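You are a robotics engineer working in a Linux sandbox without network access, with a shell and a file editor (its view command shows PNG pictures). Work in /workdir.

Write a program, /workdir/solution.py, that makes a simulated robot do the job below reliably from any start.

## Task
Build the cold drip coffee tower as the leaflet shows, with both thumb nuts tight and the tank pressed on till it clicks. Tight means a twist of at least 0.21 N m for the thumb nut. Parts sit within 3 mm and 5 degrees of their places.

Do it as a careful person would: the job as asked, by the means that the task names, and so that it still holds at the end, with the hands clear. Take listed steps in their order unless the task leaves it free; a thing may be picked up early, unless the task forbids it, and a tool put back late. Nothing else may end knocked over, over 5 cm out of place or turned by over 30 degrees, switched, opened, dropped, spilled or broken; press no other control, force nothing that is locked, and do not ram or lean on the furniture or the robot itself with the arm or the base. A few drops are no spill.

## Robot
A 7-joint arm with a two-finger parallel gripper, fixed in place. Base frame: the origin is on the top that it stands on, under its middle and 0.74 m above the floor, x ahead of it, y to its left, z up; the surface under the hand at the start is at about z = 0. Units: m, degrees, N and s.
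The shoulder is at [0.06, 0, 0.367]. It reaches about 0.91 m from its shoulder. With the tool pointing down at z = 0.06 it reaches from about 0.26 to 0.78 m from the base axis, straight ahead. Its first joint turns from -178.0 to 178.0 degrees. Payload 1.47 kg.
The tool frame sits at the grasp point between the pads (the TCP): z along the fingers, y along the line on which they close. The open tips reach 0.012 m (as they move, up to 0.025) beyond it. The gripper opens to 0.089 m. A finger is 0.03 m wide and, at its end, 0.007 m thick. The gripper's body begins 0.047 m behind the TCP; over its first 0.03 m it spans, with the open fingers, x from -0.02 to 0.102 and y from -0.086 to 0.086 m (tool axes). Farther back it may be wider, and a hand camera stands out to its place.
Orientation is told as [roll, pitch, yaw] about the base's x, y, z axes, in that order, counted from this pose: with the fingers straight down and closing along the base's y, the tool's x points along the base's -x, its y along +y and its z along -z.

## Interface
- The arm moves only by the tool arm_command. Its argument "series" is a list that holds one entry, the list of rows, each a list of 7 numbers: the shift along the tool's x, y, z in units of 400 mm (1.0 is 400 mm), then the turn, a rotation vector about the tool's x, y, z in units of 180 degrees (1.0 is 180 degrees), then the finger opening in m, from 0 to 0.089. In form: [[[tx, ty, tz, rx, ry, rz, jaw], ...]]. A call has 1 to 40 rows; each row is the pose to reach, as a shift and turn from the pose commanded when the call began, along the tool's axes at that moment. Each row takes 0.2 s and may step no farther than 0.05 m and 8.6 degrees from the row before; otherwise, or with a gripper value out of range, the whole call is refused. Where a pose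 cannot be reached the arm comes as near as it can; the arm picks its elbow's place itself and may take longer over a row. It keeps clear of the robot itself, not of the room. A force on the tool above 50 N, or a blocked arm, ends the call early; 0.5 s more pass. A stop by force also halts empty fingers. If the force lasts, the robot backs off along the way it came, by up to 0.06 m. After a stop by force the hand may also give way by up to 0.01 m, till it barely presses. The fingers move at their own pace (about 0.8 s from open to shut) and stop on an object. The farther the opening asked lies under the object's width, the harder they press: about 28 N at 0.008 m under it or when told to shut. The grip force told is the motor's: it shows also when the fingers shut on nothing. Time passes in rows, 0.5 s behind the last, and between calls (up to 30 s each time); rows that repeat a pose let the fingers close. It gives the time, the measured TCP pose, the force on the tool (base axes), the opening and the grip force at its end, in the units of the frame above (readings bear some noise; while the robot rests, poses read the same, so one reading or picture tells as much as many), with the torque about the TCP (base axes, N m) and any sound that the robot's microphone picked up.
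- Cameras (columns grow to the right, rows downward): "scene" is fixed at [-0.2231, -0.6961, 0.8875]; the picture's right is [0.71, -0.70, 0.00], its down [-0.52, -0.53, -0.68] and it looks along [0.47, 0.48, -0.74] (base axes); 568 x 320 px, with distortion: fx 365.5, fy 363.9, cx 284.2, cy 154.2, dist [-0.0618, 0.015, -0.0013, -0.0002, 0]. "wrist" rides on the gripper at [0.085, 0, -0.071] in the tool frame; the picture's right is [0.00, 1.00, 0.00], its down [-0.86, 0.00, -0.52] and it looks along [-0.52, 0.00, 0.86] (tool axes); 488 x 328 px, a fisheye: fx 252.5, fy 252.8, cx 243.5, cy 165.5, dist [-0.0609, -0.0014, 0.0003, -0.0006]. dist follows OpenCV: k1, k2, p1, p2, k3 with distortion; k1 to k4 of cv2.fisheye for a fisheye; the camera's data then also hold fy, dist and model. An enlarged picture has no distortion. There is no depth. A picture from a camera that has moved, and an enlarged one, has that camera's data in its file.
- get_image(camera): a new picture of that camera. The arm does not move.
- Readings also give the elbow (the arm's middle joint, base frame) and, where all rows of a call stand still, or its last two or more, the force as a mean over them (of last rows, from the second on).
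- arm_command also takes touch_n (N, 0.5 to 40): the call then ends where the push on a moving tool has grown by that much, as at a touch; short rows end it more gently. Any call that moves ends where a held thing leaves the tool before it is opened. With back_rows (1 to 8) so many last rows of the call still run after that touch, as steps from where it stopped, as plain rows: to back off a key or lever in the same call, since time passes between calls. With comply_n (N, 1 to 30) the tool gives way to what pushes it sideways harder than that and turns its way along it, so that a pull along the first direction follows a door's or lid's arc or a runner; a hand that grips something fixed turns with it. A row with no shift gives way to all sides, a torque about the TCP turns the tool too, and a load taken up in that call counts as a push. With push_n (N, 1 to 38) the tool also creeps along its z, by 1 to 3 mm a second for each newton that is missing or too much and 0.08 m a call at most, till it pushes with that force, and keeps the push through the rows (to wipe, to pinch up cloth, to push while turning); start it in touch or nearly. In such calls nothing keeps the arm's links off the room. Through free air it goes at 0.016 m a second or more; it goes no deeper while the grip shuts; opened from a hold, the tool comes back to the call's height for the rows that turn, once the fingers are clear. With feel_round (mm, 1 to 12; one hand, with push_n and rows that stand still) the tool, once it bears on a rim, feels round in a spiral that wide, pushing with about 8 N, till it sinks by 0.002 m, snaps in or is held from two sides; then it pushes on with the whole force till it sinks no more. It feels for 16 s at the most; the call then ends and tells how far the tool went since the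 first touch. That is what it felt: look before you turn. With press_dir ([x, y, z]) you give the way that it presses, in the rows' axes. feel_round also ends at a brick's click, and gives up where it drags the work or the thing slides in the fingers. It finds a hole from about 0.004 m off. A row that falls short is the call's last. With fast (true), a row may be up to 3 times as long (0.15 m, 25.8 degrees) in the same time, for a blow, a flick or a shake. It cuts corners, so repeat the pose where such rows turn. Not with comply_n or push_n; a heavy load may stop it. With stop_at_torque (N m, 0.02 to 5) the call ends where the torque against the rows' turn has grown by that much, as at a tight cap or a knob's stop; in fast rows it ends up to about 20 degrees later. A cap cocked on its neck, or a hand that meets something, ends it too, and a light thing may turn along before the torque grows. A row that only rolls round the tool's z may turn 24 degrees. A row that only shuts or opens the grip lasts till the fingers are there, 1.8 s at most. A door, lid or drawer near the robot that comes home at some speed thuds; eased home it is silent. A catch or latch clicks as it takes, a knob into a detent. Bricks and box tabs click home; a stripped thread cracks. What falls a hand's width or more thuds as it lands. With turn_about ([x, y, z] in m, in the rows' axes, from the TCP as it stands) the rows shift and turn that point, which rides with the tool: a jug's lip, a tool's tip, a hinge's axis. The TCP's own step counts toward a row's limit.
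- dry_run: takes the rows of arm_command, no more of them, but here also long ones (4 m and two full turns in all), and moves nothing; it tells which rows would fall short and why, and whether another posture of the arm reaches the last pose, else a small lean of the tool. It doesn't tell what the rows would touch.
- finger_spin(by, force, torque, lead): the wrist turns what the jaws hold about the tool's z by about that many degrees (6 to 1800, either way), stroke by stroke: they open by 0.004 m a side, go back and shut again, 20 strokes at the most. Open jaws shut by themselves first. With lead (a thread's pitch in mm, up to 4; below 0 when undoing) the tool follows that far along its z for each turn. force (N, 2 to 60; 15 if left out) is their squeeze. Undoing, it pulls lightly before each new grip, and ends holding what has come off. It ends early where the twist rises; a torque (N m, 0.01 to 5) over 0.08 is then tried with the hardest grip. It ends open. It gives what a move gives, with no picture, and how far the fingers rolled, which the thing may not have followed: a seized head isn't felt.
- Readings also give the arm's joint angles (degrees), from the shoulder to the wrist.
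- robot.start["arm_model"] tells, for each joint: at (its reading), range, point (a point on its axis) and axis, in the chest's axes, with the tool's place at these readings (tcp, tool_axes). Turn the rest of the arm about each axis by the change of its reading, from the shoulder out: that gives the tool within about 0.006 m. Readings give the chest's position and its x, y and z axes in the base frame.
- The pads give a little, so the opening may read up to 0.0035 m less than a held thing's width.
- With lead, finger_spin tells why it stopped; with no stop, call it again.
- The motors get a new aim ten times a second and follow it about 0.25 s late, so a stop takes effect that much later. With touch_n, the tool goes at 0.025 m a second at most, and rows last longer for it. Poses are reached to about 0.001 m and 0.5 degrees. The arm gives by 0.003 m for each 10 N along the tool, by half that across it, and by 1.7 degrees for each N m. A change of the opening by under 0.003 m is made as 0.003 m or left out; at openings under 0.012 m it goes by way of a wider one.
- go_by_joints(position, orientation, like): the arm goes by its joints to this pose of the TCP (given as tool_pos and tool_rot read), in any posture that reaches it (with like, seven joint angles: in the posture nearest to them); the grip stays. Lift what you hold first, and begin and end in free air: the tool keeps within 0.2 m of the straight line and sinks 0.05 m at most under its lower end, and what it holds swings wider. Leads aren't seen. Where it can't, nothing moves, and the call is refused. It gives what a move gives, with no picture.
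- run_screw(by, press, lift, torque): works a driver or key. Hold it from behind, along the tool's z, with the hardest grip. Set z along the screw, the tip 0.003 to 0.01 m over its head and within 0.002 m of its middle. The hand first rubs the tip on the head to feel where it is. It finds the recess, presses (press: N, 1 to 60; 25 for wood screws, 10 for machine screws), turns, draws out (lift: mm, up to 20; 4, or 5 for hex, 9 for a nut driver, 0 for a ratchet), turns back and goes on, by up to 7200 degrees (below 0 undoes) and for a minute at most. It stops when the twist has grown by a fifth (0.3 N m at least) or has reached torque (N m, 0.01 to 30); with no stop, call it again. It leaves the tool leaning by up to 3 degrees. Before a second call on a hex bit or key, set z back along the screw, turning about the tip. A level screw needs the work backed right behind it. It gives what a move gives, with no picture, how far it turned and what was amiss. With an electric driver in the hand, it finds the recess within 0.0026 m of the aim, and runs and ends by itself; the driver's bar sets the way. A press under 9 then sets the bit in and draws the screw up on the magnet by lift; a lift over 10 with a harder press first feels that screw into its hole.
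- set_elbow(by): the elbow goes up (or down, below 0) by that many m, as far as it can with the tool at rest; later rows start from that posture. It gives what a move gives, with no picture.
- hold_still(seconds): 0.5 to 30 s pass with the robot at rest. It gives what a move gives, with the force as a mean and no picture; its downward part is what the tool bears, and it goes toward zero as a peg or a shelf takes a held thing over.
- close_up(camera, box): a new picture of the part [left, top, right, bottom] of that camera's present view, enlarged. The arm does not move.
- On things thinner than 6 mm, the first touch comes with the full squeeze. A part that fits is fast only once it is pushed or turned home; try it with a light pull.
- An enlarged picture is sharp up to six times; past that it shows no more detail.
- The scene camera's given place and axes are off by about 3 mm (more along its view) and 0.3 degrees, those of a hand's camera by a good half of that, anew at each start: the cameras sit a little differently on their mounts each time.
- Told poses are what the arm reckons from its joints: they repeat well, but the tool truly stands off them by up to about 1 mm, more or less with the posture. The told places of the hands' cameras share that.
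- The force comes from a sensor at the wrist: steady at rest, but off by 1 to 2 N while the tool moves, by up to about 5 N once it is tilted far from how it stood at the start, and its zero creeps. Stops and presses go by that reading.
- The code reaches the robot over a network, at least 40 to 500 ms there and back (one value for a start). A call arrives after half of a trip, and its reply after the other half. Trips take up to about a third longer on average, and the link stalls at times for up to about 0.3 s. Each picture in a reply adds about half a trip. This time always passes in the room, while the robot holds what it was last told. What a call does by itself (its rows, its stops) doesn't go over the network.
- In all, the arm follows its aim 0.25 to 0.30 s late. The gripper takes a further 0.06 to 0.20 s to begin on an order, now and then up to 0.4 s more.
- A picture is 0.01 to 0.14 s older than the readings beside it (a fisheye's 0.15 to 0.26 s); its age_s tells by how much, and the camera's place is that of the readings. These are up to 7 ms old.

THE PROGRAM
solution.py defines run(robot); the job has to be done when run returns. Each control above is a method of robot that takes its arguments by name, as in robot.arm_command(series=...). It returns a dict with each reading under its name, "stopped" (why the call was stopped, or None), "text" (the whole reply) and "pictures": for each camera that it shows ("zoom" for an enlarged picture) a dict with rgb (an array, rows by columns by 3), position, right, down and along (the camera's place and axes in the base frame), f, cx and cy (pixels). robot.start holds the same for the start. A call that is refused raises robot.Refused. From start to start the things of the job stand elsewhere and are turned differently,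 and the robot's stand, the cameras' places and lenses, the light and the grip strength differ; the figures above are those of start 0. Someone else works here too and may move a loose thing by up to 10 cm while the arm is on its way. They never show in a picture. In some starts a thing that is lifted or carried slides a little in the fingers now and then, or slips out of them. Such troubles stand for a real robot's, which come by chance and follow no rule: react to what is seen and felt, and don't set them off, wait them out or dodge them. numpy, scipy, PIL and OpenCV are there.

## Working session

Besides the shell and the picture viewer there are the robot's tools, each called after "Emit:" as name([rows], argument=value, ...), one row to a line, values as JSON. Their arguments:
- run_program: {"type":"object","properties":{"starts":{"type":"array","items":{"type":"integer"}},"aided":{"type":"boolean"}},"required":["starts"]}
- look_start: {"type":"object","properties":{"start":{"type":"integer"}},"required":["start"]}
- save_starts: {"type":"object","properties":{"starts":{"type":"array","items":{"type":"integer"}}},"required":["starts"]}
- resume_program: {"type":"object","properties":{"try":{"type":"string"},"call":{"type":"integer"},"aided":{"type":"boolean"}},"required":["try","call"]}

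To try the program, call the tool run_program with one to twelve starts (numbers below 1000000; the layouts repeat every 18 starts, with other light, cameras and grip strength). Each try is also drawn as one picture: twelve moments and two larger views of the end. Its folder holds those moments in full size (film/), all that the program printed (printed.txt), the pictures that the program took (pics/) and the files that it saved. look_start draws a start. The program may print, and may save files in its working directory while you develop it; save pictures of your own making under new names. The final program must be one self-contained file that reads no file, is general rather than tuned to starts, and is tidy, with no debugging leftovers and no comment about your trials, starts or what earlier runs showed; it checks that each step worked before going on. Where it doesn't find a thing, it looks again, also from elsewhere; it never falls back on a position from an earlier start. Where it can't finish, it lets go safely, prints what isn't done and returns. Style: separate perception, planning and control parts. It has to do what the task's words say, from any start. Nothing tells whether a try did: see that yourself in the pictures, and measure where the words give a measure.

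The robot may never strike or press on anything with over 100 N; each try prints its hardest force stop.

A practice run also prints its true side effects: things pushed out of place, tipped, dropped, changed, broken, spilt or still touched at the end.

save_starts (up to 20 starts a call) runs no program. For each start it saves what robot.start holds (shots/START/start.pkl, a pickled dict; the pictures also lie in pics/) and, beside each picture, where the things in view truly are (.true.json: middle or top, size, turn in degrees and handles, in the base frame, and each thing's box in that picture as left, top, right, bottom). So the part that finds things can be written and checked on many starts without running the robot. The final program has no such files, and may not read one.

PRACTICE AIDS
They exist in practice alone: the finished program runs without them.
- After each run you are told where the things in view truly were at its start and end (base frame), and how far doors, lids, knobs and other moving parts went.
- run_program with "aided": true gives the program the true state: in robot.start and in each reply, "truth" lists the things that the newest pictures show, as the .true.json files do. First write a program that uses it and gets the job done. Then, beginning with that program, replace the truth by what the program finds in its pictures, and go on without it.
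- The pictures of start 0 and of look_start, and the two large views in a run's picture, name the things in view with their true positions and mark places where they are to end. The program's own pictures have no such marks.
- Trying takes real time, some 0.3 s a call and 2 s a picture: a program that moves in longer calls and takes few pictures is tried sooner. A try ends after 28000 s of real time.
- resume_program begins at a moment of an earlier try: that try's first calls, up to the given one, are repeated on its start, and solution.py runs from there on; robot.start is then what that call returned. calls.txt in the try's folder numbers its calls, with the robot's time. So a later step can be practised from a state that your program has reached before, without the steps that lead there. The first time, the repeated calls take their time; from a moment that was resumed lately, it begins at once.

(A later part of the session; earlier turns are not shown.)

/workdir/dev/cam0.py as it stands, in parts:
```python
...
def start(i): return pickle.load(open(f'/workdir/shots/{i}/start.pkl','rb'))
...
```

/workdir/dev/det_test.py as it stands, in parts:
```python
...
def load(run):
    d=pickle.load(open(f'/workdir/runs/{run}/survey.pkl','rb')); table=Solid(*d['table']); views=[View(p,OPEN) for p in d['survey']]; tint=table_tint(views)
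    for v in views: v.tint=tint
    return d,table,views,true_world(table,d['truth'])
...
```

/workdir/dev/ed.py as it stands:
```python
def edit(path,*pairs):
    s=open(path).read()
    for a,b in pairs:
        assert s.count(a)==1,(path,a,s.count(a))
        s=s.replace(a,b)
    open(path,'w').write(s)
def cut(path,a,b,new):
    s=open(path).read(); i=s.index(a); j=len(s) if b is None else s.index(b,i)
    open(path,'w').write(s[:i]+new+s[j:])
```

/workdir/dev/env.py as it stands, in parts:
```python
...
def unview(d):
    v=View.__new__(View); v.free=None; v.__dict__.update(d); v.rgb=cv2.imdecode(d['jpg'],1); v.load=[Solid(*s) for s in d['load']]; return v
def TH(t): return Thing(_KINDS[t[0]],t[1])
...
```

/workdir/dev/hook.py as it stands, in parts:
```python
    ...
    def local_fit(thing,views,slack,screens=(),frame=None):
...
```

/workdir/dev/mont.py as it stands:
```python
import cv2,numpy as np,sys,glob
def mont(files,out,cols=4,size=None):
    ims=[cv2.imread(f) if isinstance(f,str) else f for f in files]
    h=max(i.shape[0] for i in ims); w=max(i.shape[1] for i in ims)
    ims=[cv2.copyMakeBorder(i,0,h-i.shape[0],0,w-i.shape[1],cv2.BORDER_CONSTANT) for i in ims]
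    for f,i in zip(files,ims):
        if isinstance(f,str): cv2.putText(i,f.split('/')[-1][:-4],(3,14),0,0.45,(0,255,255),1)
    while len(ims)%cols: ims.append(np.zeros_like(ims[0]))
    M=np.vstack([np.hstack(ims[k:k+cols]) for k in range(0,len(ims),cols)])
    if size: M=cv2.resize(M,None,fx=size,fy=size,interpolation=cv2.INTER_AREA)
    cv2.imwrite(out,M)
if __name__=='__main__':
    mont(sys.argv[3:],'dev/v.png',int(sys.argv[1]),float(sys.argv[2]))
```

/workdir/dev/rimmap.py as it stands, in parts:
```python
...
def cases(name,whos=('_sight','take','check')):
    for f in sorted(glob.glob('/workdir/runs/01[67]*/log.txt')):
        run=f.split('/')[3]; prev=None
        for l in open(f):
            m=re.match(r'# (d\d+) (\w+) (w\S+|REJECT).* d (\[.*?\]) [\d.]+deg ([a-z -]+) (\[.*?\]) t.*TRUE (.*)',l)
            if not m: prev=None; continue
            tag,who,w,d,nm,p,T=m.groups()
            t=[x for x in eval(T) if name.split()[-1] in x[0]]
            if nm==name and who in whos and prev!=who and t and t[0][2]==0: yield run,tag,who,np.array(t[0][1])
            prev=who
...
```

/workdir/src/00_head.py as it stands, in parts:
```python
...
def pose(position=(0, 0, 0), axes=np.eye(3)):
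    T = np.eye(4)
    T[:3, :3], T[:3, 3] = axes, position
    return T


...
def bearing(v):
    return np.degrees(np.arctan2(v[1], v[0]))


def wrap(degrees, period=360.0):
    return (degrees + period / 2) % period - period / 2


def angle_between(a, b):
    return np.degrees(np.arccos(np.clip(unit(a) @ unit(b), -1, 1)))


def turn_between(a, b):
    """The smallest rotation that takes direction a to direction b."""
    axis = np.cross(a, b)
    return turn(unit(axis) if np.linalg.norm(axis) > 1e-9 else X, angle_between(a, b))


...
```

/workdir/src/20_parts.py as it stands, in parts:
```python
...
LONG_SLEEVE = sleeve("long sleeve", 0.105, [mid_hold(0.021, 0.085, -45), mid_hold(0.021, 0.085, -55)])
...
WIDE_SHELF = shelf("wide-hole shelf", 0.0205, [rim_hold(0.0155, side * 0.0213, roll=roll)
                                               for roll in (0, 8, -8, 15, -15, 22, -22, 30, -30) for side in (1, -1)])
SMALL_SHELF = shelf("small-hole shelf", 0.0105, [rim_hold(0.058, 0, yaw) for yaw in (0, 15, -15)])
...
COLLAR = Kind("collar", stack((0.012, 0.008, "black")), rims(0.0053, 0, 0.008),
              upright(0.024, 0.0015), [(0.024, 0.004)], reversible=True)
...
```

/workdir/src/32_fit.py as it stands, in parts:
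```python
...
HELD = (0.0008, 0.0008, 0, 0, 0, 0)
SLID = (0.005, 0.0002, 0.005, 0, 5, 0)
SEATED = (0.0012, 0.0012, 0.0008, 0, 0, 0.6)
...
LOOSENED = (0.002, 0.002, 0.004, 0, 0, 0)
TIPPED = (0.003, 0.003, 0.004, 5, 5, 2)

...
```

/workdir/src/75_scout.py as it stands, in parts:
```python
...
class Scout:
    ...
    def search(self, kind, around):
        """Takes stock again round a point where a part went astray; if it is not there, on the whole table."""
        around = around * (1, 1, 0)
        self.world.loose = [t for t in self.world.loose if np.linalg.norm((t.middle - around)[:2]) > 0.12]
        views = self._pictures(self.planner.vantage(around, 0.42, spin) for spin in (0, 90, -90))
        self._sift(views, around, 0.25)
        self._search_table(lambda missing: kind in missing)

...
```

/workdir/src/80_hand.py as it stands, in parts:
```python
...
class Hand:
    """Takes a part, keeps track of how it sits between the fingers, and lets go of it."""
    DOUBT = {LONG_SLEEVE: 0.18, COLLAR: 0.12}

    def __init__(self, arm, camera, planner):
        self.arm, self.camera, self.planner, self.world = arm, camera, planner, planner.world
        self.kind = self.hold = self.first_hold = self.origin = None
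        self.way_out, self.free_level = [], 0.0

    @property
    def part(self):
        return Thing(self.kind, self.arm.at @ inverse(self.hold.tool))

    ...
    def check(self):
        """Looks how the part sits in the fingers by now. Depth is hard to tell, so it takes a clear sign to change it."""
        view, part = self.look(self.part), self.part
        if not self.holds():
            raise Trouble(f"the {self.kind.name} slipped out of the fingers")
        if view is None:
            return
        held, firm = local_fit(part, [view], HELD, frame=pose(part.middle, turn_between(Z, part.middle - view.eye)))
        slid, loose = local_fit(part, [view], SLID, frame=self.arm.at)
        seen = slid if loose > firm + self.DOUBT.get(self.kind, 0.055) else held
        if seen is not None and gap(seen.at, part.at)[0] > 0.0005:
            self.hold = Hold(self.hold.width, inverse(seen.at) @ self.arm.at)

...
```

```bash
cd /workdir && sh_() { awk -v a="$2" -v b="$3" 'index($0,a){p=1} p{print} p&&index($0,b)&&!index($0,a){exit}' runs/021_start$1/log.txt | grep "^#" | grep -v "tighten" | sed -E "s/ TRUE \[.*\('(wide hole shelf|small hole shelf)', / T/; s/ TRUE.*', \[/ T[/" | cut -c1-175; }; echo 94; sh_ 94 "STEP 3" "STEP 4"; echo 104; sh_ 104 "STEP 3" "STEP 4"
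```

```text
94
# === STEP 3 wide-hole shelf call 229
# move 1.4s wide-hole shelf [169.6, 2.0, 25.1] t0.0 y96.2 hold 7 room 10.6 spot None
# d048 _sight w1.29 ev0.94 len0.88 d [-0.2, 0.1, -0.9] 0.2deg wide-hole shelf [169.4, 2.2, 24.2] t0.0 y96.4  T[0.17, 0.002, 0.025], 0)]
# d049 _sight w1.30 ev0.94 len0.81 d [-0.1, -0.0, -0.9] 0.2deg wide-hole shelf [169.5, 2.0, 24.2] t0.0 y96.3  T[0.17, 0.002, 0.025], 0)]
# d050 _gripped w1.04 ev0.73 len0.75 d [0.2, -0.8, -0.0] 1.1deg wide-hole shelf [170.2, 1.2, 29.7] t15.0 y95.3  T[0.169, 0.002, 0.029], 13)]
# d051 check w1.15 ev0.76 len0.75 d [-0.1, -0.4, -0.3] 0.0deg wide-hole shelf [200.0, 1.4, 149.4] t15.0 y95.3  T[0.199, 0.003, 0.149], 13)]
# d052 check w1.24 ev0.86 len0.74 d [-0.6, 0.8, -1.3] 0.1deg wide-hole shelf [199.5, 2.5, 148.4] t15.0 y95.3  T[0.199, 0.003, 0.149], 13)]
# in hand [0.1, 21.3, 25.1] [0.003, -0.002, -1.0]
# d053 _sight_seat w1.27 ev0.90 len0.08 d [0.0, 0.1, -0.1] 0.1deg rods [249.2, -276.0, 121.7] t0.0 y92.6  T[0.25, -0.276, 0.122], 0)]
# d054 check REJECT ev0.54 len0.74 d [0.0, 0.0, 0.0] 0.0deg wide-hole shelf [209.2, -278.6, 277.6] t0.2 y-87.4  T[0.21, -0.278, 0.279], 0)]
# d055 check REJECT ev0.54 len0.74 d [0.0, 0.0, 0.0] 0.0deg wide-hole shelf [209.2, -278.6, 277.6] t0.2 y-87.4  T[0.21, -0.278, 0.279], 0)]
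# in hand [0.1, 21.3, 25.1] [0.003, -0.002, -1.0]
# insert False [-1.2, -2.1, 112.8]
# d056 _sight_seat w1.15 ev0.85 len0.08 d [0.1, -0.3, -0.2] 0.1deg rods [249.3, -276.3, 121.5] t0.0 y92.7  T[0.25, -0.276, 0.122], 0)]
# d057 check REJECT ev0.38 len0.74 d [0.0, 0.0, 0.0] 0.0deg wide-hole shelf [209.6, -278.5, 277.9] t0.1 y-87.4  T[0.21, -0.278, 0.281], 2)]
# d058 check REJECT ev0.38 len0.74 d [0.0, 0.0, 0.0] 0.0deg wide-hole shelf [209.6, -278.5, 277.9] t0.1 y-87.4  T[0.21, -0.278, 0.281], 2)]
# in hand [0.1, 21.3, 25.1] [0.003, -0.002, -1.0]
# insert False [-1.2, -2.0, 112.8]
# RECOVER Trouble the wide-hole shelf does not go onto its seat
# d059 check REJECT ev0.27 len0.72 d [0.0, 0.0, 0.0] 0.0deg wide-hole shelf [39.7, -460.2, 125.0] t0.1 y-2.4  T[0.04, -0.46, 0.128], 1)]
# d060 check REJECT ev0.27 len0.72 d [0.0, 0.0, 0.0] 0.0deg wide-hole shelf [39.7, -460.2, 125.0] t0.1 y-2.4  T[0.04, -0.46, 0.128], 1)]
# in hand [0.1, 21.3, 25.1] [0.003, -0.002, -1.0]
# move 0.1s wide-hole shelf [40.0, -460.0, 5.6] t0.0 y-2.5 hold 0 room 60.0 spot None
# d061 _sight w1.46 ev0.98 len0.81 d [-0.5, 0.2, -1.1] 6.3deg wide-hole shelf [39.5, -459.8, 4.6] t0.0 y171.2  T[0.04, -0.46, 0.005], 0)]
# d062 _sight w1.43 ev0.96 len0.82 d [-0.5, 0.3, -1.2] 6.3deg wide-hole shelf [39.5, -459.7, 4.4] t0.0 y171.2  T[0.04, -0.46, 0.005], 0)]
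# d063 _gripped w1.32 ev0.90 len0.72 d [0.1, 0.6, -0.0] 0.0deg wide-hole shelf [39.6, -459.6, 5.0] t0.0 y171.2  T[0.04, -0.46, 0.005], 0)]
# d064 check w1.23 ev0.81 len0.72 d [0.0, -0.2, -0.1] 0.0deg wide-hole shelf [39.8, -459.1, 124.7] t0.0 y171.2  T[0.04, -0.459, 0.125], 0)]
# d065 check w1.25 ev0.83 len0.72 d [-0.1, -0.0, -0.4] 0.0deg wide-hole shelf [39.6, -459.0, 124.4] t0.0 y171.2  T[0.04, -0.459, 0.125], 0)]
# in hand [0.5, -21.8, 25.6] [-0.0, -0.005, -1.0]
# d066 _sight_seat w1.29 ev0.84 len0.08 d [0.3, 0.4, -0.4] 0.3deg rods [249.6, -275.9, 121.3] t0.0 y92.4  T[0.25, -0.276, 0.122], 0)]
# d067 check w1.24 ev0.88 len0.72 d [0.1, -0.2, -0.1] 0.0deg wide-hole shelf [289.2, -274.2, 277.9] t0.2 y92.6  T[0.289, -0.273, 0.278], 0)]
# d068 check w1.27 ev0.90 len0.72 d [0.2, 0.4, -0.8] 0.0deg wide-hole shelf [289.3, -273.7, 277.2] t0.2 y92.6  T[0.289, -0.273, 0.278], 0)]
# in hand [0.5, -21.8, 25.6] [-0.0, -0.005, -1.0]
# insert True [-0.4, -0.3, -0.0]
# d069 sits_right w1.07 ev0.83 len0.75 d [-0.7, 0.3, -0.7] 0.0deg wide-hole shelf [248.9, -275.6, 131.2] t0.0 y92.4  T[0.249, -0.276, 0.132], 0)]
# === STEP 4 grounds cup call 509
104
# === STEP 3 wide-hole shelf call 251
# move 0.2s wide-hole shelf [303.9, 114.3, 24.4] t0.0 y15.4 hold 0 room 50.0 spot None
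# d058 _sight w1.39 ev0.92 len0.92 d [0.1, 0.1, -0.0] 0.1deg wide-hole shelf [303.9, 114.4, 24.3] t0.0 y15.3  T[0.304, 0.115, 0.025], 0)]
# d059 _sight w1.38 ev0.91 len0.86 d [0.0, 0.1, -0.1] 0.0deg wide-hole shelf [303.9, 114.4, 24.2] t0.0 y15.4  T[0.304, 0.115, 0.025], 0)]
# d060 _gripped w1.25 ev0.88 len0.72 d [0.2, -0.5, -0.0] 0.8deg wide-hole shelf [304.1, 113.9, 25.0] t0.0 y16.2  T[0.304, 0.114, 0.025], 0)]
# d061 check w1.23 ev0.90 len0.72 d [-0.1, 0.0, -0.1] 0.0deg wide-hole shelf [303.9, 114.5, 144.7] t0.0 y16.2  T[0.304, 0.115, 0.145], 0)]
# d062 check w1.26 ev0.92 len0.72 d [0.4, -0.1, -0.8] 0.1deg wide-hole shelf [304.4, 114.4, 144.1] t0.1 y16.2  T[0.304, 0.115, 0.145], 0)]
# in hand [0.5, -21.9, 25.3] [0.002, -0.001, -1.0]
# d063 _sight_seat w1.34 ev0.91 len0.08 d [-0.0, 0.1, -0.7] 0.4deg rods [215.2, -161.0, 120.7] t0.0 y50.1  T[0.215, -0.16, 0.122], 0)]
# d064 check REJECT ev0.48 len0.72 d [0.0, 0.0, 0.0] 0.0deg wide-hole shelf [186.1, -134.7, 277.5] t0.0 y-130.3  T[0.186, -0.135, 0.277], 0)]
# d065 check REJECT ev0.48 len0.72 d [0.0, 0.0, 0.0] 0.0deg wide-hole shelf [186.1, -134.7, 277.5] t0.0 y-130.3  T[0.186, -0.135, 0.277], 0)]
# in hand [0.5, -21.9, 25.3] [0.002, -0.001, -1.0]
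# insert False [2.4, -1.3, 102.5]
# d066 _sight_seat w1.45 ev0.97 len0.08 d [0.1, 0.1, 0.4] 0.0deg rods [215.3, -160.9, 121.8] t0.0 y50.1  T[0.215, -0.16, 0.122], 0)]
# d067 check REJECT ev0.38 len0.73 d [0.0, 0.0, 0.0] 0.0deg wide-hole shelf [186.1, -134.9, 277.3] t0.3 y-130.4  T[0.186, -0.135, 0.281], 10)]
# d068 check REJECT ev0.38 len0.73 d [0.0, 0.0, 0.0] 0.0deg wide-hole shelf [186.1, -134.9, 277.3] t0.3 y-130.4  T[0.186, -0.135, 0.281], 10)]
# in hand [0.5, -21.9, 25.3] [0.002, -0.001, -1.0]
# insert False [-2.1, 0.3, 114.5]
# RECOVER Trouble the wide-hole shelf does not go onto its seat
# d069 check REJECT ev0.29 len0.71 d [0.0, 0.0, 0.0] 0.0deg wide-hole shelf [280.3, 300.6, 125.3] t0.1 y-36.5  T[0.281, 0.3, 0.127], 2)]
# d070 check REJECT ev0.29 len0.71 d [0.0, 0.0, 0.0] 0.0deg wide-hole shelf [280.3, 300.6, 125.3] t0.1 y-36.5  T[0.281, 0.3, 0.127], 2)]
# in hand [0.5, -21.9, 25.3] [0.002, -0.001, -1.0]
# move 0.2s wide-hole shelf [280.0, 300.0, 5.5] t0.0 y-36.3 hold 0 room 60.0 spot None
# d071 _sight w1.43 ev0.95 len0.94 d [0.8, -0.3, -0.9] 5.4deg wide-hole shelf [280.8, 299.7, 4.6] t0.0 y-30.9  T[0.28, 0.3, 0.005], 0)]
# d072 _sight w1.41 ev0.93 len0.87 d [0.6, -0.4, -1.0] 5.4deg wide-hole shelf [280.6, 299.6, 4.4] t0.0 y-30.8  T[0.28, 0.3, 0.005], 0)]
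# d073 _gripped w1.33 ev0.91 len0.72 d [-0.7, -0.3, -0.0] 0.4deg wide-hole shelf [280.3, 300.0, 5.0] t0.0 y-30.4  T[0.281, 0.3, 0.005], 0)]
# d074 check w1.32 ev0.90 len0.72 d [-0.1, 0.0, -0.1] 0.0deg wide-hole shelf [280.0, 299.9, 124.7] t0.0 y-30.5  T[0.28, 0.3, 0.125], 0)]
# d075 check w1.35 ev0.92 len0.72 d [0.2, -0.3, -0.6] 0.1deg wide-hole shelf [280.3, 299.6, 124.1] t0.1 y-30.5  T[0.28, 0.3, 0.125], 0)]
# in hand [0.4, -21.9, 25.7] [-0.002, -0.003, -1.0]
# d076 _sight_seat w1.40 ev0.92 len0.08 d [-0.1, -0.1, -0.1] 0.0deg rods [215.1, -161.0, 121.3] t0.0 y50.2  T[0.215, -0.161, 0.122], 0)]
# d077 check w1.22 ev0.91 len0.72 d [-0.0, 0.1, -0.0] 0.0deg wide-hole shelf [185.2, -134.9, 277.7] t0.3 y-130.0  T[0.185, -0.135, 0.278], 0)]
# d078 check w1.21 ev0.90 len0.72 d [-0.4, -0.2, -0.5] 0.0deg wide-hole shelf [184.8, -135.2, 277.2] t0.3 y-130.0  T[0.185, -0.135, 0.278], 0)]
# in hand [0.4, -21.9, 25.7] [-0.002, -0.003, -1.0]
# insert True [-1.0, 0.3, -0.5]
# d079 sits_right w1.11 ev0.85 len0.72 d [-0.9, -0.8, -1.4] 0.2deg wide-hole shelf [214.3, -161.7, 130.4] t0.0 y50.0  T[0.215, -0.161, 0.132], 0)]
# === STEP 4 grounds cup call 476
```

```bash
cd /workdir && export OMP_NUM_THREADS=1 OPENBLAS_NUM_THREADS=1 && cat > /tmp/t1.py <<'EOF'
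exec(open('/workdir/dev/env.py').read())
for run in sorted(glob.glob('runs/021*')):
    for f in sorted(glob.glob(run+'/d*_check.pkl')):
        d=pickle.load(open(f,'rb'))
        if 'shelf' not in d['thing'][0] or d['slack']!=HELD: continue
        t=TH(d['thing']); vs=[unview(v) for v in d['views']]
        h,wh=local_fit(t,vs,HELD,frame=d['frame'])
        out=[]
        for sl in [(0.0012,0.0012,0.0003,0,0,4),(0.003,0.003,0.003,4,4,4)]:
            s,ws=local_fit(t,vs,sl)
            out.append('None' if s is None else 'w%.2f d%s yaw %.1f tilt %.1f'%(ws,np.round((s.middle-t.middle)*1e3,1).tolist(),wrap(bearing(s.at[:3,0])-bearing(t.at[:3,0])),angle_between(s.at[:3,2],t.at[:3,2])))
        print(run[-3:],f[-14:-10],d['thing'][0][:4],'held %.2f'%wh,'|',' | '.join(out))
EOF
python3 /tmp/t1.py
```

```text
100 d051 wide held 1.17 | w1.22 d[0.2, -0.1, -0.5] yaw -0.1 tilt 0.0 | w1.24 d[0.4, -0.0, -1.4] yaw 0.1 tilt 0.7
100 d054 wide held 1.25 | w1.25 d[-0.1, 0.1, -0.0] yaw 0.0 tilt 0.0 | w1.25 d[-0.0, 0.1, -0.1] yaw 0.0 tilt 0.1
100 d100 smal held 1.33 | w1.35 d[-0.1, -0.2, -0.2] yaw -0.0 tilt 0.0 | w1.36 d[-0.0, -0.3, -0.8] yaw 0.0 tilt 0.9
100 d103 smal held 1.31 | w1.30 d[-0.1, -0.1, -0.5] yaw -0.1 tilt 0.0 | w1.30 d[-0.0, -0.5, -0.9] yaw 0.0 tilt 0.2
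101 d070 wide held 1.24 | w1.26 d[-0.1, -0.1, 0.1] yaw -0.1 tilt 0.0 | w1.24 d[-0.2, -0.2, 0.3] yaw -0.1 tilt 0.8
101 d073 wide held 1.16 | w1.18 d[-0.2, 0.4, -0.0] yaw 0.3 tilt 0.0 | w1.16 d[-0.1, 0.5, -0.2] yaw 0.4 tilt 0.9
101 d133 smal held 1.41 | w1.42 d[-0.0, -0.0, 0.2] yaw -0.0 tilt 0.0 | w1.41 d[-0.0, 0.0, -0.2] yaw -0.0 tilt 0.5
101 d136 smal held 1.28 | w1.27 d[-0.3, 0.3, -0.0] yaw 0.1 tilt 0.0 | w1.27 d[-0.3, 0.2, 0.0] yaw 0.1 tilt 0.2
102 d059 wide held 1.10 | w1.24 d[-0.3, 0.2, -0.4] yaw -0.8 tilt 0.2 | w1.27 d[-0.9, 0.3, -1.5] yaw -1.0 tilt 1.4
102 d062 wide held 1.08 | w1.07 d[0.1, 0.1, -0.3] yaw -0.3 tilt 0.0 | w1.21 d[0.2, -0.8, -1.1] yaw -0.9 tilt 3.0
102 d115 smal held 1.21 | w1.26 d[0.0, -0.1, -0.8] yaw -0.1 tilt 0.0 | w1.25 d[-0.1, -0.3, -1.5] yaw -0.1 tilt 1.5
102 d118 smal held 1.22 | w1.25 d[-0.4, -0.2, -0.9] yaw 0.1 tilt 0.0 | w1.25 d[-0.3, 0.1, -1.4] yaw 0.1 tilt 1.0
104 d061 wide held 1.23 | w1.27 d[0.2, -0.1, -0.4] yaw -0.0 tilt 0.0 | w1.27 d[0.4, -0.1, -0.8] yaw 0.1 tilt 0.9
104 d064 wide held 0.00 | w1.25 d[-0.5, -0.2, -0.7] yaw 3.4 tilt 0.0 | w1.28 d[-0.8, -0.3, -1.2] yaw 3.5 tilt 0.3
104 d067 wide held 0.00 | None | w1.18 d[-0.1, -0.0, 2.0] yaw 3.0 tilt 8.8
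104 d069 wide held 0.00 | w1.29 d[0.3, -0.6, 0.1] yaw 5.8 tilt 0.0 | w1.36 d[0.3, -0.6, 0.5] yaw 5.6 tilt 1.5
104 d074 wide held 1.32 | w1.35 d[0.1, -0.2, -0.5] yaw -0.0 tilt 0.0 | w1.36 d[0.2, -0.4, -0.8] yaw 0.1 tilt 0.5
104 d077 wide held 1.22 | w1.22 d[-0.4, -0.1, -0.3] yaw -0.0 tilt 0.0 | w1.22 d[-0.6, -0.2, -0.7] yaw -0.0 tilt 0.4
104 d123 smal held 1.37 | w1.41 d[-0.3, -0.1, -0.6] yaw -0.1 tilt 0.0 | w1.40 d[-0.3, -0.1, -0.8] yaw -0.1 tilt 0.4
104 d126 smal held 1.25 | w1.33 d[0.3, 0.3, -0.7] yaw -0.1 tilt 0.0 | w1.33 d[0.3, 0.4, -1.1] yaw -0.1 tilt 0.4
106 d065 wide held 1.30 | w1.33 d[0.1, 0.0, -0.3] yaw -0.1 tilt 0.0 | w1.34 d[0.4, 0.1, -0.9] yaw -0.0 tilt 1.0
106 d068 wide held 1.13 | w1.16 d[0.0, -0.1, -0.5] yaw 0.2 tilt 0.0 | w1.17 d[-0.9, 0.4, -1.4] yaw 0.5 tilt 0.9
107 d051 wide held 1.26 | w1.27 d[-0.0, -0.1, -0.4] yaw -0.1 tilt 0.0 | w1.28 d[0.3, -0.0, -0.8] yaw 0.0 tilt 0.7
107 d054 wide held 1.25 | w1.23 d[-0.3, -0.1, -0.5] yaw -0.1 tilt 0.0 | w1.23 d[-0.3, -0.3, -0.9] yaw 0.0 tilt 0.5
107 d100 smal held 1.34 | w1.34 d[-0.1, -0.1, -0.1] yaw 0.0 tilt 0.0 | w1.34 d[-0.1, -0.1, -0.1] yaw 0.0 tilt 0.2
107 d103 smal held 1.33 | w1.32 d[0.1, 0.4, -0.3] yaw 0.0 tilt 0.0 | w1.32 d[0.2, 0.5, -0.8] yaw 0.1 tilt 0.5
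t92 d051 wide held 1.22 | w1.23 d[-0.1, 0.1, -0.5] yaw 0.2 tilt 0.0 | w1.28 d[0.3, 0.2, -1.3] yaw 0.2 tilt 1.0
t92 d054 wide held 1.27 | w1.27 d[0.1, 0.1, -0.2] yaw 0.1 tilt 0.0 | w1.27 d[0.2, 0.1, -0.3] yaw 0.2 tilt 0.3
t94 d051 wide held 1.15 | w1.23 d[-0.4, 0.4, -0.4] yaw 0.2 tilt 0.0 | w1.23 d[-0.7, 0.8, -1.4] yaw -0.1 tilt 0.7
t94 d054 wide held 0.00 | w1.28 d[0.1, -0.7, 0.2] yaw -4.2 tilt 0.0 | w1.29 d[0.1, -0.7, 0.1] yaw -4.3 tilt 0.3
t94 d057 wide held 0.00 | None | w1.29 d[0.1, -0.7, 1.8] yaw -5.0 tilt 2.5
t94 d059 wide held 0.00 | w1.14 d[0.6, 0.3, 0.5] yaw -5.9 tilt 0.0 | w1.35 d[0.6, 0.2, 1.8] yaw -5.8 tilt 1.2
t94 d064 wide held 1.23 | w1.28 d[-0.1, -0.1, -0.3] yaw 0.2 tilt 0.0 | w1.32 d[-0.6, 0.2, -1.0] yaw 0.4 tilt 0.5
t94 d067 wide held 1.24 | w1.27 d[0.2, 0.2, -0.4] yaw -0.0 tilt 0.0 | w1.26 d[0.2, 0.4, -0.8] yaw 0.1 tilt 0.6
t94 d118 smal held 1.38 | w1.40 d[0.0, -0.0, -0.1] yaw -0.1 tilt 0.0 | w1.36 d[0.0, 0.0, -0.7] yaw -0.0 tilt 0.8
t94 d121 smal held 1.31 | w1.31 d[0.0, 0.1, -0.1] yaw -0.0 tilt 0.0 | w1.32 d[0.0, 0.2, -0.6] yaw 0.0 tilt 0.6
t95 d051 wide held 1.18 | w1.21 d[-0.4, 0.1, -0.7] yaw -0.0 tilt 0.0 | w1.31 d[-0.7, 0.3, -1.6] yaw 0.2 tilt 1.0
t95 d054 wide held 1.21 | w1.24 d[0.1, -0.2, -0.6] yaw -0.0 tilt 0.0 | w1.27 d[0.1, -0.6, -1.1] yaw -0.2 tilt 0.4
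t95 d100 smal held 1.24 | w1.29 d[-0.0, -0.1, -1.0] yaw 0.0 tilt 0.0 | w1.31 d[-0.0, -0.1, -1.4] yaw 0.0 tilt 1.3
t95 d103 smal held 1.31 | w1.30 d[-0.1, 0.3, -0.2] yaw 0.0 tilt 0.0 | w1.29 d[-0.1, 0.3, -0.4] yaw 0.0 tilt 0.3
t96 d058 wide held 1.29 | w1.30 d[-0.4, -0.2, -0.3] yaw -0.0 tilt 0.0 | w1.29 d[-0.4, -0.2, -0.4] yaw -0.0 tilt 0.7
t96 d061 wide held 1.22 | w1.23 d[-0.1, -0.3, -0.1] yaw -0.0 tilt 0.0 | w1.23 d[-0.2, -0.3, -0.3] yaw -0.1 tilt 1.0
t96 d107 smal held 1.19 | w1.24 d[-0.1, 0.0, -0.9] yaw 0.0 tilt 0.0 | w1.25 d[-0.1, -0.1, -1.1] yaw -0.1 tilt 0.3
t96 d110 smal held 1.21 | w1.30 d[-0.5, 0.5, -0.4] yaw 0.1 tilt 0.0 | w1.29 d[-0.5, 0.7, -1.0] yaw 0.1 tilt 0.3
t98 d051 wide held 0.00 | w1.03 d[0.7, 2.3, 0.2] yaw 0.6 tilt 0.1 | w1.27 d[1.0, 0.6, 2.6] yaw 0.4 tilt 3.1
t98 d054 wide held 1.21 | w1.22 d[-0.0, 0.1, 0.1] yaw 0.3 tilt 0.0 | w1.23 d[-0.1, 0.0, -0.0] yaw 0.3 tilt 1.4
t98 d100 smal held 1.07 | w1.18 d[0.4, -0.2, -0.7] yaw 0.4 tilt 0.0 | w1.22 d[0.4, -0.2, -1.3] yaw 0.4 tilt 0.6
t98 d103 smal held 1.24 | w1.26 d[0.1, -0.1, -0.2] yaw 0.2 tilt 0.0 | w1.24 d[0.1, -0.0, -0.1] yaw 0.2 tilt 0.3
t99 d051 wide held 1.24 | w1.26 d[0.1, -0.1, -0.4] yaw -0.1 tilt 0.0 | w1.26 d[0.4, -0.2, -0.8] yaw 0.0 tilt 0.9
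t99 d054 wide held 1.17 | w1.19 d[-0.1, 0.1, -0.4] yaw 0.1 tilt 0.0 | w1.22 d[-0.1, 0.3, -0.6] yaw 0.2 tilt 0.8
t99 d100 smal held 1.39 | w1.43 d[-0.4, -0.1, -0.5] yaw 0.0 tilt 0.0 | w1.42 d[-0.4, -0.1, -0.6] yaw 0.0 tilt 0.2
t99 d103 smal held 1.21 | w1.29 d[-0.3, 0.3, -0.5] yaw 0.0 tilt 0.0 | w1.28 d[-0.6, 0.5, -0.7] yaw 0.1 tilt 0.4
```

```bash
cd /workdir && cat > /tmp/e1.py <<'EOF'
import sys; sys.path.insert(0,'/workdir/dev')
from ed import edit
edit('/workdir/src/32_fit.py',
('''SLID = (''','''TURNED = (0.0012, 0.0012, 0, 0, 0, 4)
SLID = ('''),
("TIPPED = (0.003, 0.003, 0.004, 5, 5, 2)","TIPPED = (0.003, 0.003, 0.004, 5, 5, 4)"))
edit('/workdir/src/80_hand.py',
('''        held, firm = local_fit(part, [view], HELD, frame=pose(part.middle, turn_between(Z, part.middle - view.eye)))
        slid, loose = local_fit(part, [view], SLID, frame=self.arm.at)
        seen = slid if loose > firm + self.DOUBT.get(self.kind, 0.055) else held
''','''        if self.kind.round:
            held, firm = local_fit(part, [view], HELD, frame=pose(part.middle, turn_between(Z, part.middle - view.eye)))
            slid, loose = local_fit(part, [view], SLID, frame=self.arm.at)
        else:
            (held, firm), (slid, loose) = (local_fit(part, [view], slack) for slack in (TURNED, TIPPED))
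        seen = (slid if loose > firm + self.DOUBT.get(self.kind, 0.055) else held) or local_fit(part, [view], TIPPED)[0]
'''),
("DOUBT = {LONG_SLEEVE: 0.18, COLLAR: 0.12}","DOUBT = {LONG_SLEEVE: 0.18, COLLAR: 0.12, WIDE_SHELF: 0.13, SMALL_SHELF: 0.13}"))
EOF
python3 /tmp/e1.py
cat > dev/st.sh <<'EOF'
#!/bin/bash
# st.sh RUN from to [width]: '#' lines between markers
awk -v a="$2" -v b="$3" 'index($0,a){p=1} p{print} p&&index($0,b)&&!index($0,a){exit}' /workdir/runs/$1/log.txt | grep "^#" | grep -v " tighten w\|in hand" | python3 -c "
import sys,re
for l in sys.stdin:
    l=l.rstrip()[2:]
    m=re.search(r' TRUE (.*)',l)
    if m:
        T=eval(m.group(1)); k=re.search(r'deg ([a-z -]+) \[',l); w=k.group(1).replace('-',' ').split() if k else ['']
        T=[t for t in T if all(x in t[0] for x in w)]; l=l[:m.start()]+(' T%s/%s'%(T[0][1],T[0][2]) if T else '')
        if k: l=l.replace(k.group(1)+' [','[')
    print(l.replace(', ',',')[:${4:-170}])"
EOF
chmod +x dev/st.sh; echo 96; dev/st.sh 021_start96 "STEP 0" "STEP 2" | head -24; echo 102; dev/st.sh 021_start102 "STEP 5" "STEP 6" | head -14; echo 104; dev/st.sh 021_start104 "STEP 2" "STEP 3" | head -14; echo 107; dev/st.sh 021_start107 "STEP 15" "END"
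```

```text
96
=== STEP 0 long sleeve call 88
move 0.5s long sleeve [428.0,37.2,61.8] t0.0 y-0.0 hold 0 room 14.4 spot None
d018 _sight w1.17 ev0.99 len0.21 d [0.4,-0.3,1.0] 0.0deg [428.4,36.9,62.9] t0.0 y180.0  T[0.428,0.037,0.063]/0
d019 _sight w1.21 ev0.98 len0.24 d [-1.0,-0.1,-0.3] 0.0deg [427.0,37.1,61.5] t0.0 y-180.0  T[0.428,0.037,0.063]/0
d020 _gripped w0.97 ev0.73 len0.19 d [1.1,0.5,-0.0] 0.0deg [428.2,37.4,62.5] t0.0 y-180.0  T[0.428,0.037,0.063]/0
d021 check w1.03 ev0.75 len0.19 d [0.3,-0.0,-1.3] 0.0deg [427.8,37.3,181.2] t0.0 y180.0  T[0.427,0.037,0.183]/0
d022 check w1.18 ev0.91 len0.18 d [-5.5,-0.2,-5.0] 1.9deg [422.1,37.1,177.5] t1.9 y-180.0  T[0.427,0.037,0.183]/0
d023 _sight_seat w1.29 ev0.87 len0.19 d [-0.9,-0.0,-0.2] 0.0deg [257.7,-277.5,121.0] t0.0 y91.4 
d024 _sight_seat w1.41 ev0.92 len0.09 d [0.0,-0.0,0.0] 0.0deg rod [259.5,-347.5,121.0] t0.0 y91.4
d025 check w1.09 ev0.69 len0.19 d [0.1,0.1,-0.0] 0.0deg [287.9,-319.4,325.2] t0.2 y136.5  T[0.287,-0.319,0.327]/0
d026 check w1.33 ev0.93 len0.18 d [-3.2,2.8,-2.9] 2.6deg [284.5,-316.7,322.3] t2.5 y136.5  T[0.287,-0.319,0.327]/0
insert True [-2.6,2.1,-3.8]
d027 sits_right w1.22 ev0.96 len0.27 d [-3.2,2.2,-0.4] 0.0deg [256.3,-345.3,73.6] t0.0 y91.4  T[0.259,-0.348,0.075]/0
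=== STEP 1 long sleeve call 187
move 0.4s long sleeve [426.4,107.1,62.1] t0.0 y-0.0 hold 0 room 25.4 spot None
d028 _sight w1.42 ev0.99 len0.20 d [-0.9,-0.1,-0.8] 0.0deg [425.5,107.0,61.3] t0.0 y-165.0  T[0.426,0.107,0.063]/0
d029 _sight w1.35 ev0.98 len0.24 d [-1.0,-0.1,-0.9] 0.0deg [425.4,107.0,61.2] t0.0 y-165.0  T[0.426,0.107,0.063]/0
d030 _gripped w1.26 ev0.93 len0.18 d [-1.4,-0.2,0.0] 0.0deg [424.1,106.3,62.5] t0.0 y-165.0  T[0.427,0.107,0.063]/1
d031 check w1.03 ev0.71 len0.18 d [0.0,0.4,-0.6] 0.0deg [423.8,106.9,181.4] t0.0 y-165.0  T[0.426,0.107,0.177]/9
d032 check w1.29 ev0.94 len0.18 d [-5.4,-1.6,-9.5] 5.4deg [418.5,104.9,172.6] t5.4 y-165.0  T[0.426,0.107,0.177]/9
RECOVER Trouble the long sleeve has slid in the fingers
d033 check w1.34 ev0.94 len0.18 d [-0.0,-0.0,0.0] 0.0deg [559.7,99.4,172.2] t0.2 y-108.8  T[0.562,0.107,0.177]/3
d034 check w1.36 ev0.95 len0.19 d [0.9,2.7,0.1] 3.5deg [560.6,102.2,172.3] t3.3 y-108.8  T[0.562,0.107,0.177]/3
move 1.0s long sleeve [560.0,100.0,52.5] t0.0 y-108.7 hold 0 room 57.9 spot None
102
=== STEP 5 stem filter call 439
move 0.2s stem filter [198.8,-332.8,36.6] t0.0 y-0.0 hold 0 room 56.1 spot None
d075 _sight w1.38 ev0.92 len0.34 d [0.0,0.1,0.2] 0.0deg [198.8,-332.8,36.8] t0.0 y120.0  T[0.199,-0.333,0.038]/0
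d076 _sight w1.37 ev0.91 len0.35 d [0.2,0.0,0.7] 0.0deg [198.9,-332.8,37.3] t0.0 y120.0  T[0.199,-0.333,0.038]/0
d077 _gripped w1.32 ev0.91 len0.33 d [0.2,-0.4,-0.0] 0.0deg [199.1,-333.2,38.0] t0.0 y120.0  T[0.199,-0.333,0.038]/0
d078 check w1.29 ev0.87 len0.33 d [-0.4,0.4,0.4] 0.0deg [199.0,-332.8,157.6] t0.0 y120.0  T[0.199,-0.333,0.158]/0
d079 check w1.39 ev0.95 len0.33 d [-2.7,4.5,-6.0] 1.6deg [196.6,-328.8,151.2] t1.6 y120.0  T[0.199,-0.333,0.158]/0
RECOVER Trouble the stem filter has slid in the fingers
d080 check w1.37 ev0.96 len0.33 d [0.0,0.0,-0.0] 0.0deg [159.7,-339.8,158.6] t0.1 y106.5  T[0.161,-0.345,0.165]/2
d081 check w1.38 ev0.96 len0.33 d [0.1,-0.6,0.8] 0.3deg [159.8,-340.4,159.4] t0.4 y106.5  T[0.161,-0.345,0.165]/2
move 0.2s stem filter [160.0,-340.0,38.0] t0.0 y106.4 hold 0 room 60.0 spot None
d082 _sight w1.40 ev0.94 len0.34 d [0.9,-3.2,-0.8] 0.0deg [160.9,-343.2,37.2] t0.0 y106.4  T[0.161,-0.343,0.038]/0
d083 _sight w1.39 ev0.93 len0.35 d [1.0,-3.1,-0.8] 0.0deg [161.0,-343.1,37.2] t0.0 y106.4  T[0.161,-0.343,0.038]/0
d084 _gripped w1.31 ev0.89 len0.33 d [0.3,-0.3,-0.0] 0.0deg [160.7,-343.5,38.0] t0.0 y106.4  T[0.161,-0.343,0.038]/0
104
=== STEP 2 carafe call 174
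move 0.8s carafe [111.4,-457.6,36.5] t0.0 y0.0 hold 0 room 55.8 spot None
d038 _sight w1.11 ev0.80 len0.65 d [0.1,0.6,0.0] 0.0deg [111.5,-457.0,36.5] t0.0 y90.0  T[0.111,-0.457,0.037]/0
d039 _sight w1.16 ev0.83 len0.65 d [0.2,0.6,0.3] 0.0deg [111.6,-457.1,36.8] t0.0 y90.0  T[0.111,-0.457,0.037]/0
d040 _gripped w1.20 ev0.88 len0.59 d [0.4,-0.3,-0.0] 0.0deg [111.5,-457.4,37.4] t0.0 y90.0  T[0.111,-0.457,0.037]/0
d041 check w0.86 ev0.63 len0.61 d [0.1,-0.7,-0.7] 0.0deg [112.2,-458.2,156.5] t0.0 y90.0  T[0.112,-0.457,0.155]/0
d042 check w1.08 ev0.86 len0.65 d [0.0,0.0,-2.8] 0.1deg [112.1,-457.5,154.4] t0.1 y90.0  T[0.112,-0.457,0.155]/0
d043 _sight_seat w1.44 ev0.95 len0.14 d [0.4,0.3,-0.1] 0.5deg [214.8,-161.3,121.4] t0.0 y49.7 
d044 check w0.63 ev0.47 len0.64 d [0.1,-0.0,-0.0] 0.0deg [253.9,-168.3,310.3] t0.1 y80.1  T[0.254,-0.167,0.304]/0
d045 check w1.04 ev0.82 len0.64 d [0.2,0.4,-7.1] 0.5deg [254.0,-167.8,303.2] t0.5 y80.1  T[0.254,-0.167,0.304]/0
RECOVER Trouble the carafe has slid in the fingers
d046 check w1.07 ev0.86 len0.64 d [0.0,-0.1,0.0] 0.0deg [280.6,260.3,157.4] t0.4 y-130.3  T[0.28,0.261,0.158]/1
d047 check w1.07 ev0.86 len0.64 d [0.1,0.0,0.2] 0.0deg [280.6,260.4,157.5] t0.4 y-130.3  T[0.28,0.261,0.158]/1
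move 0.8s carafe [280.0,260.0,37.4] t0.0 y-130.2 hold 0 room 60.0 spot None
107
=== STEP 15 lid call 985
move 0.1s lid [32.0,-493.7,14.0] t0.0 y-0.0 hold 0 room 60.0 spot None
d218 _sight w1.40 ev0.91 len0.56 d [0.4,-0.7,0.8] 0.0deg [32.4,-494.4,14.7] t0.0 y90.0  T[0.033,-0.496,0.015]/0
d219 _sight w1.37 ev0.88 len0.51 d [0.5,-0.8,1.2] 0.0deg [32.5,-494.5,15.1] t0.0 y90.0  T[0.033,-0.496,0.015]/0
d220 _gripped w1.32 ev0.86 len0.39 d [0.0,0.5,0.0] 0.0deg [32.4,-494.0,14.5] t0.0 y90.0  T[0.032,-0.496,0.014]/0
d221 check w1.30 ev0.85 len0.39 d [-0.0,-0.0,-0.0] 0.0deg [32.1,-493.7,134.6] t0.0 y90.0  T[0.032,-0.495,0.135]/0
d222 check w1.38 ev0.91 len0.39 d [-0.1,-0.6,1.4] 0.4deg [32.0,-494.3,136.0] t0.4 y90.0  T[0.032,-0.495,0.135]/0
d223 _sight_seat w0.94 ev0.89 len0.29 d [-0.4,0.1,0.1] 0.0deg tank [178.0,-181.0,272.5] t0.0 y77.5
d224 check w1.30 ev0.89 len0.39 d [-0.0,-0.0,0.0] 0.0deg [212.4,-159.2,371.3] t0.1 y122.6  T[0.213,-0.16,0.37]/0
d225 check w1.30 ev0.89 len0.39 d [-0.0,-0.0,0.0] 0.0deg [212.4,-159.2,371.3] t0.2 y122.6  T[0.213,-0.16,0.37]/0
insert True [-0.1,-0.6,0.0]
d226 sits_right w1.24 ev0.84 len0.51 d [-0.4,-0.0,-0.4] 0.2deg [177.6,-181.0,321.7] t0.2 y77.5  T[0.178,-0.182,0.321]/0
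d227 sits_right w1.28 ev0.89 len0.52 d [-0.8,0.8,-2.7] 2.7deg [177.2,-180.1,319.3] t2.7 y77.4  T[0.178,-0.182,0.321]/0
RECOVER Astray the lid is not on its seat
guess 0.5s 1 False base [175.6,-178.7,121.5] t0.0 y78.1
d228 sits_right REJECT ev0.47 len0.55 d [0.0,0.0,0.0] 0.0deg [179.8,-173.0,322.0] t0.0 y77.6  T[0.178,-0.182,0.321]/0
d229 sits_right w1.27 ev0.88 len0.55 d [-1.9,-8.4,0.8] 0.5deg [178.0,-181.5,322.7] t0.5 y77.6  T[0.178,-0.182,0.321]/0
d230 _look_at_seat w1.27 ev0.88 len0.55 d [-1.9,-8.4,0.8] 0.5deg [178.0,-181.5,322.7] t0.5 y77.6  T[0.178,-0.182,0.321]/0
move 0.0s lid [178.0,-181.5,322.7] t0.5 y77.6 hold 0 room 60.0 spot None
d231 _sight w1.26 ev0.90 len0.56 d [-0.3,0.5,-0.5] 0.1deg [177.7,-181.0,322.2] t0.5 y122.5  T[0.178,-0.182,0.321]/0
d232 _sight w1.27 ev0.88 len0.52 d [-0.2,0.6,-1.0] 0.1deg [177.7,-180.9,321.7] t0.5 y122.6  T[0.178,-0.182,0.321]/0
d233 _gripped w1.23 ev0.81 len0.39 d [0.1,-0.2,0.0] 0.0deg [177.4,-181.4,321.7] t0.5 y122.6  T[0.178,-0.182,0.321]/0
d234 check w1.29 ev0.85 len0.39 d [-0.0,0.0,0.0] 0.0deg [177.9,-181.3,391.8] t0.5 y122.5  T[0.178,-0.182,0.391]/0
d235 check w1.35 ev0.90 len0.39 d [-0.0,-0.0,0.4] 0.9deg [177.9,-181.3,392.1] t0.5 y122.6  T[0.178,-0.182,0.391]/0
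d236 _sight_seat w0.98 ev0.92 len0.32 d [-1.9,-8.0,0.0] 0.0deg tank [177.9,-181.0,272.5] t0.0 y77.6
d237 check w1.25 ev0.84 len0.39 d [-0.0,0.0,0.0] 0.0deg [213.7,-150.9,371.4] t0.1 y122.5  T[0.214,-0.151,0.37]/0
d238 check w1.32 ev0.90 len0.39 d [-0.0,-0.1,0.5] 0.8deg [213.8,-151.0,371.9] t0.8 y122.5  T[0.214,-0.151,0.37]/0
insert True [0.1,-0.1,0.1]
d239 sits_right w1.27 ev0.87 len0.51 d [-0.2,0.3,-0.1] 0.2deg [177.7,-180.7,321.9] t0.2 y77.6  T[0.178,-0.181,0.321]/0
d240 sits_right w1.31 ev0.92 len0.52 d [-0.5,1.1,-2.1] 2.2deg [177.4,-179.9,319.9] t2.2 y77.6  T[0.178,-0.181,0.321]/0
END
```

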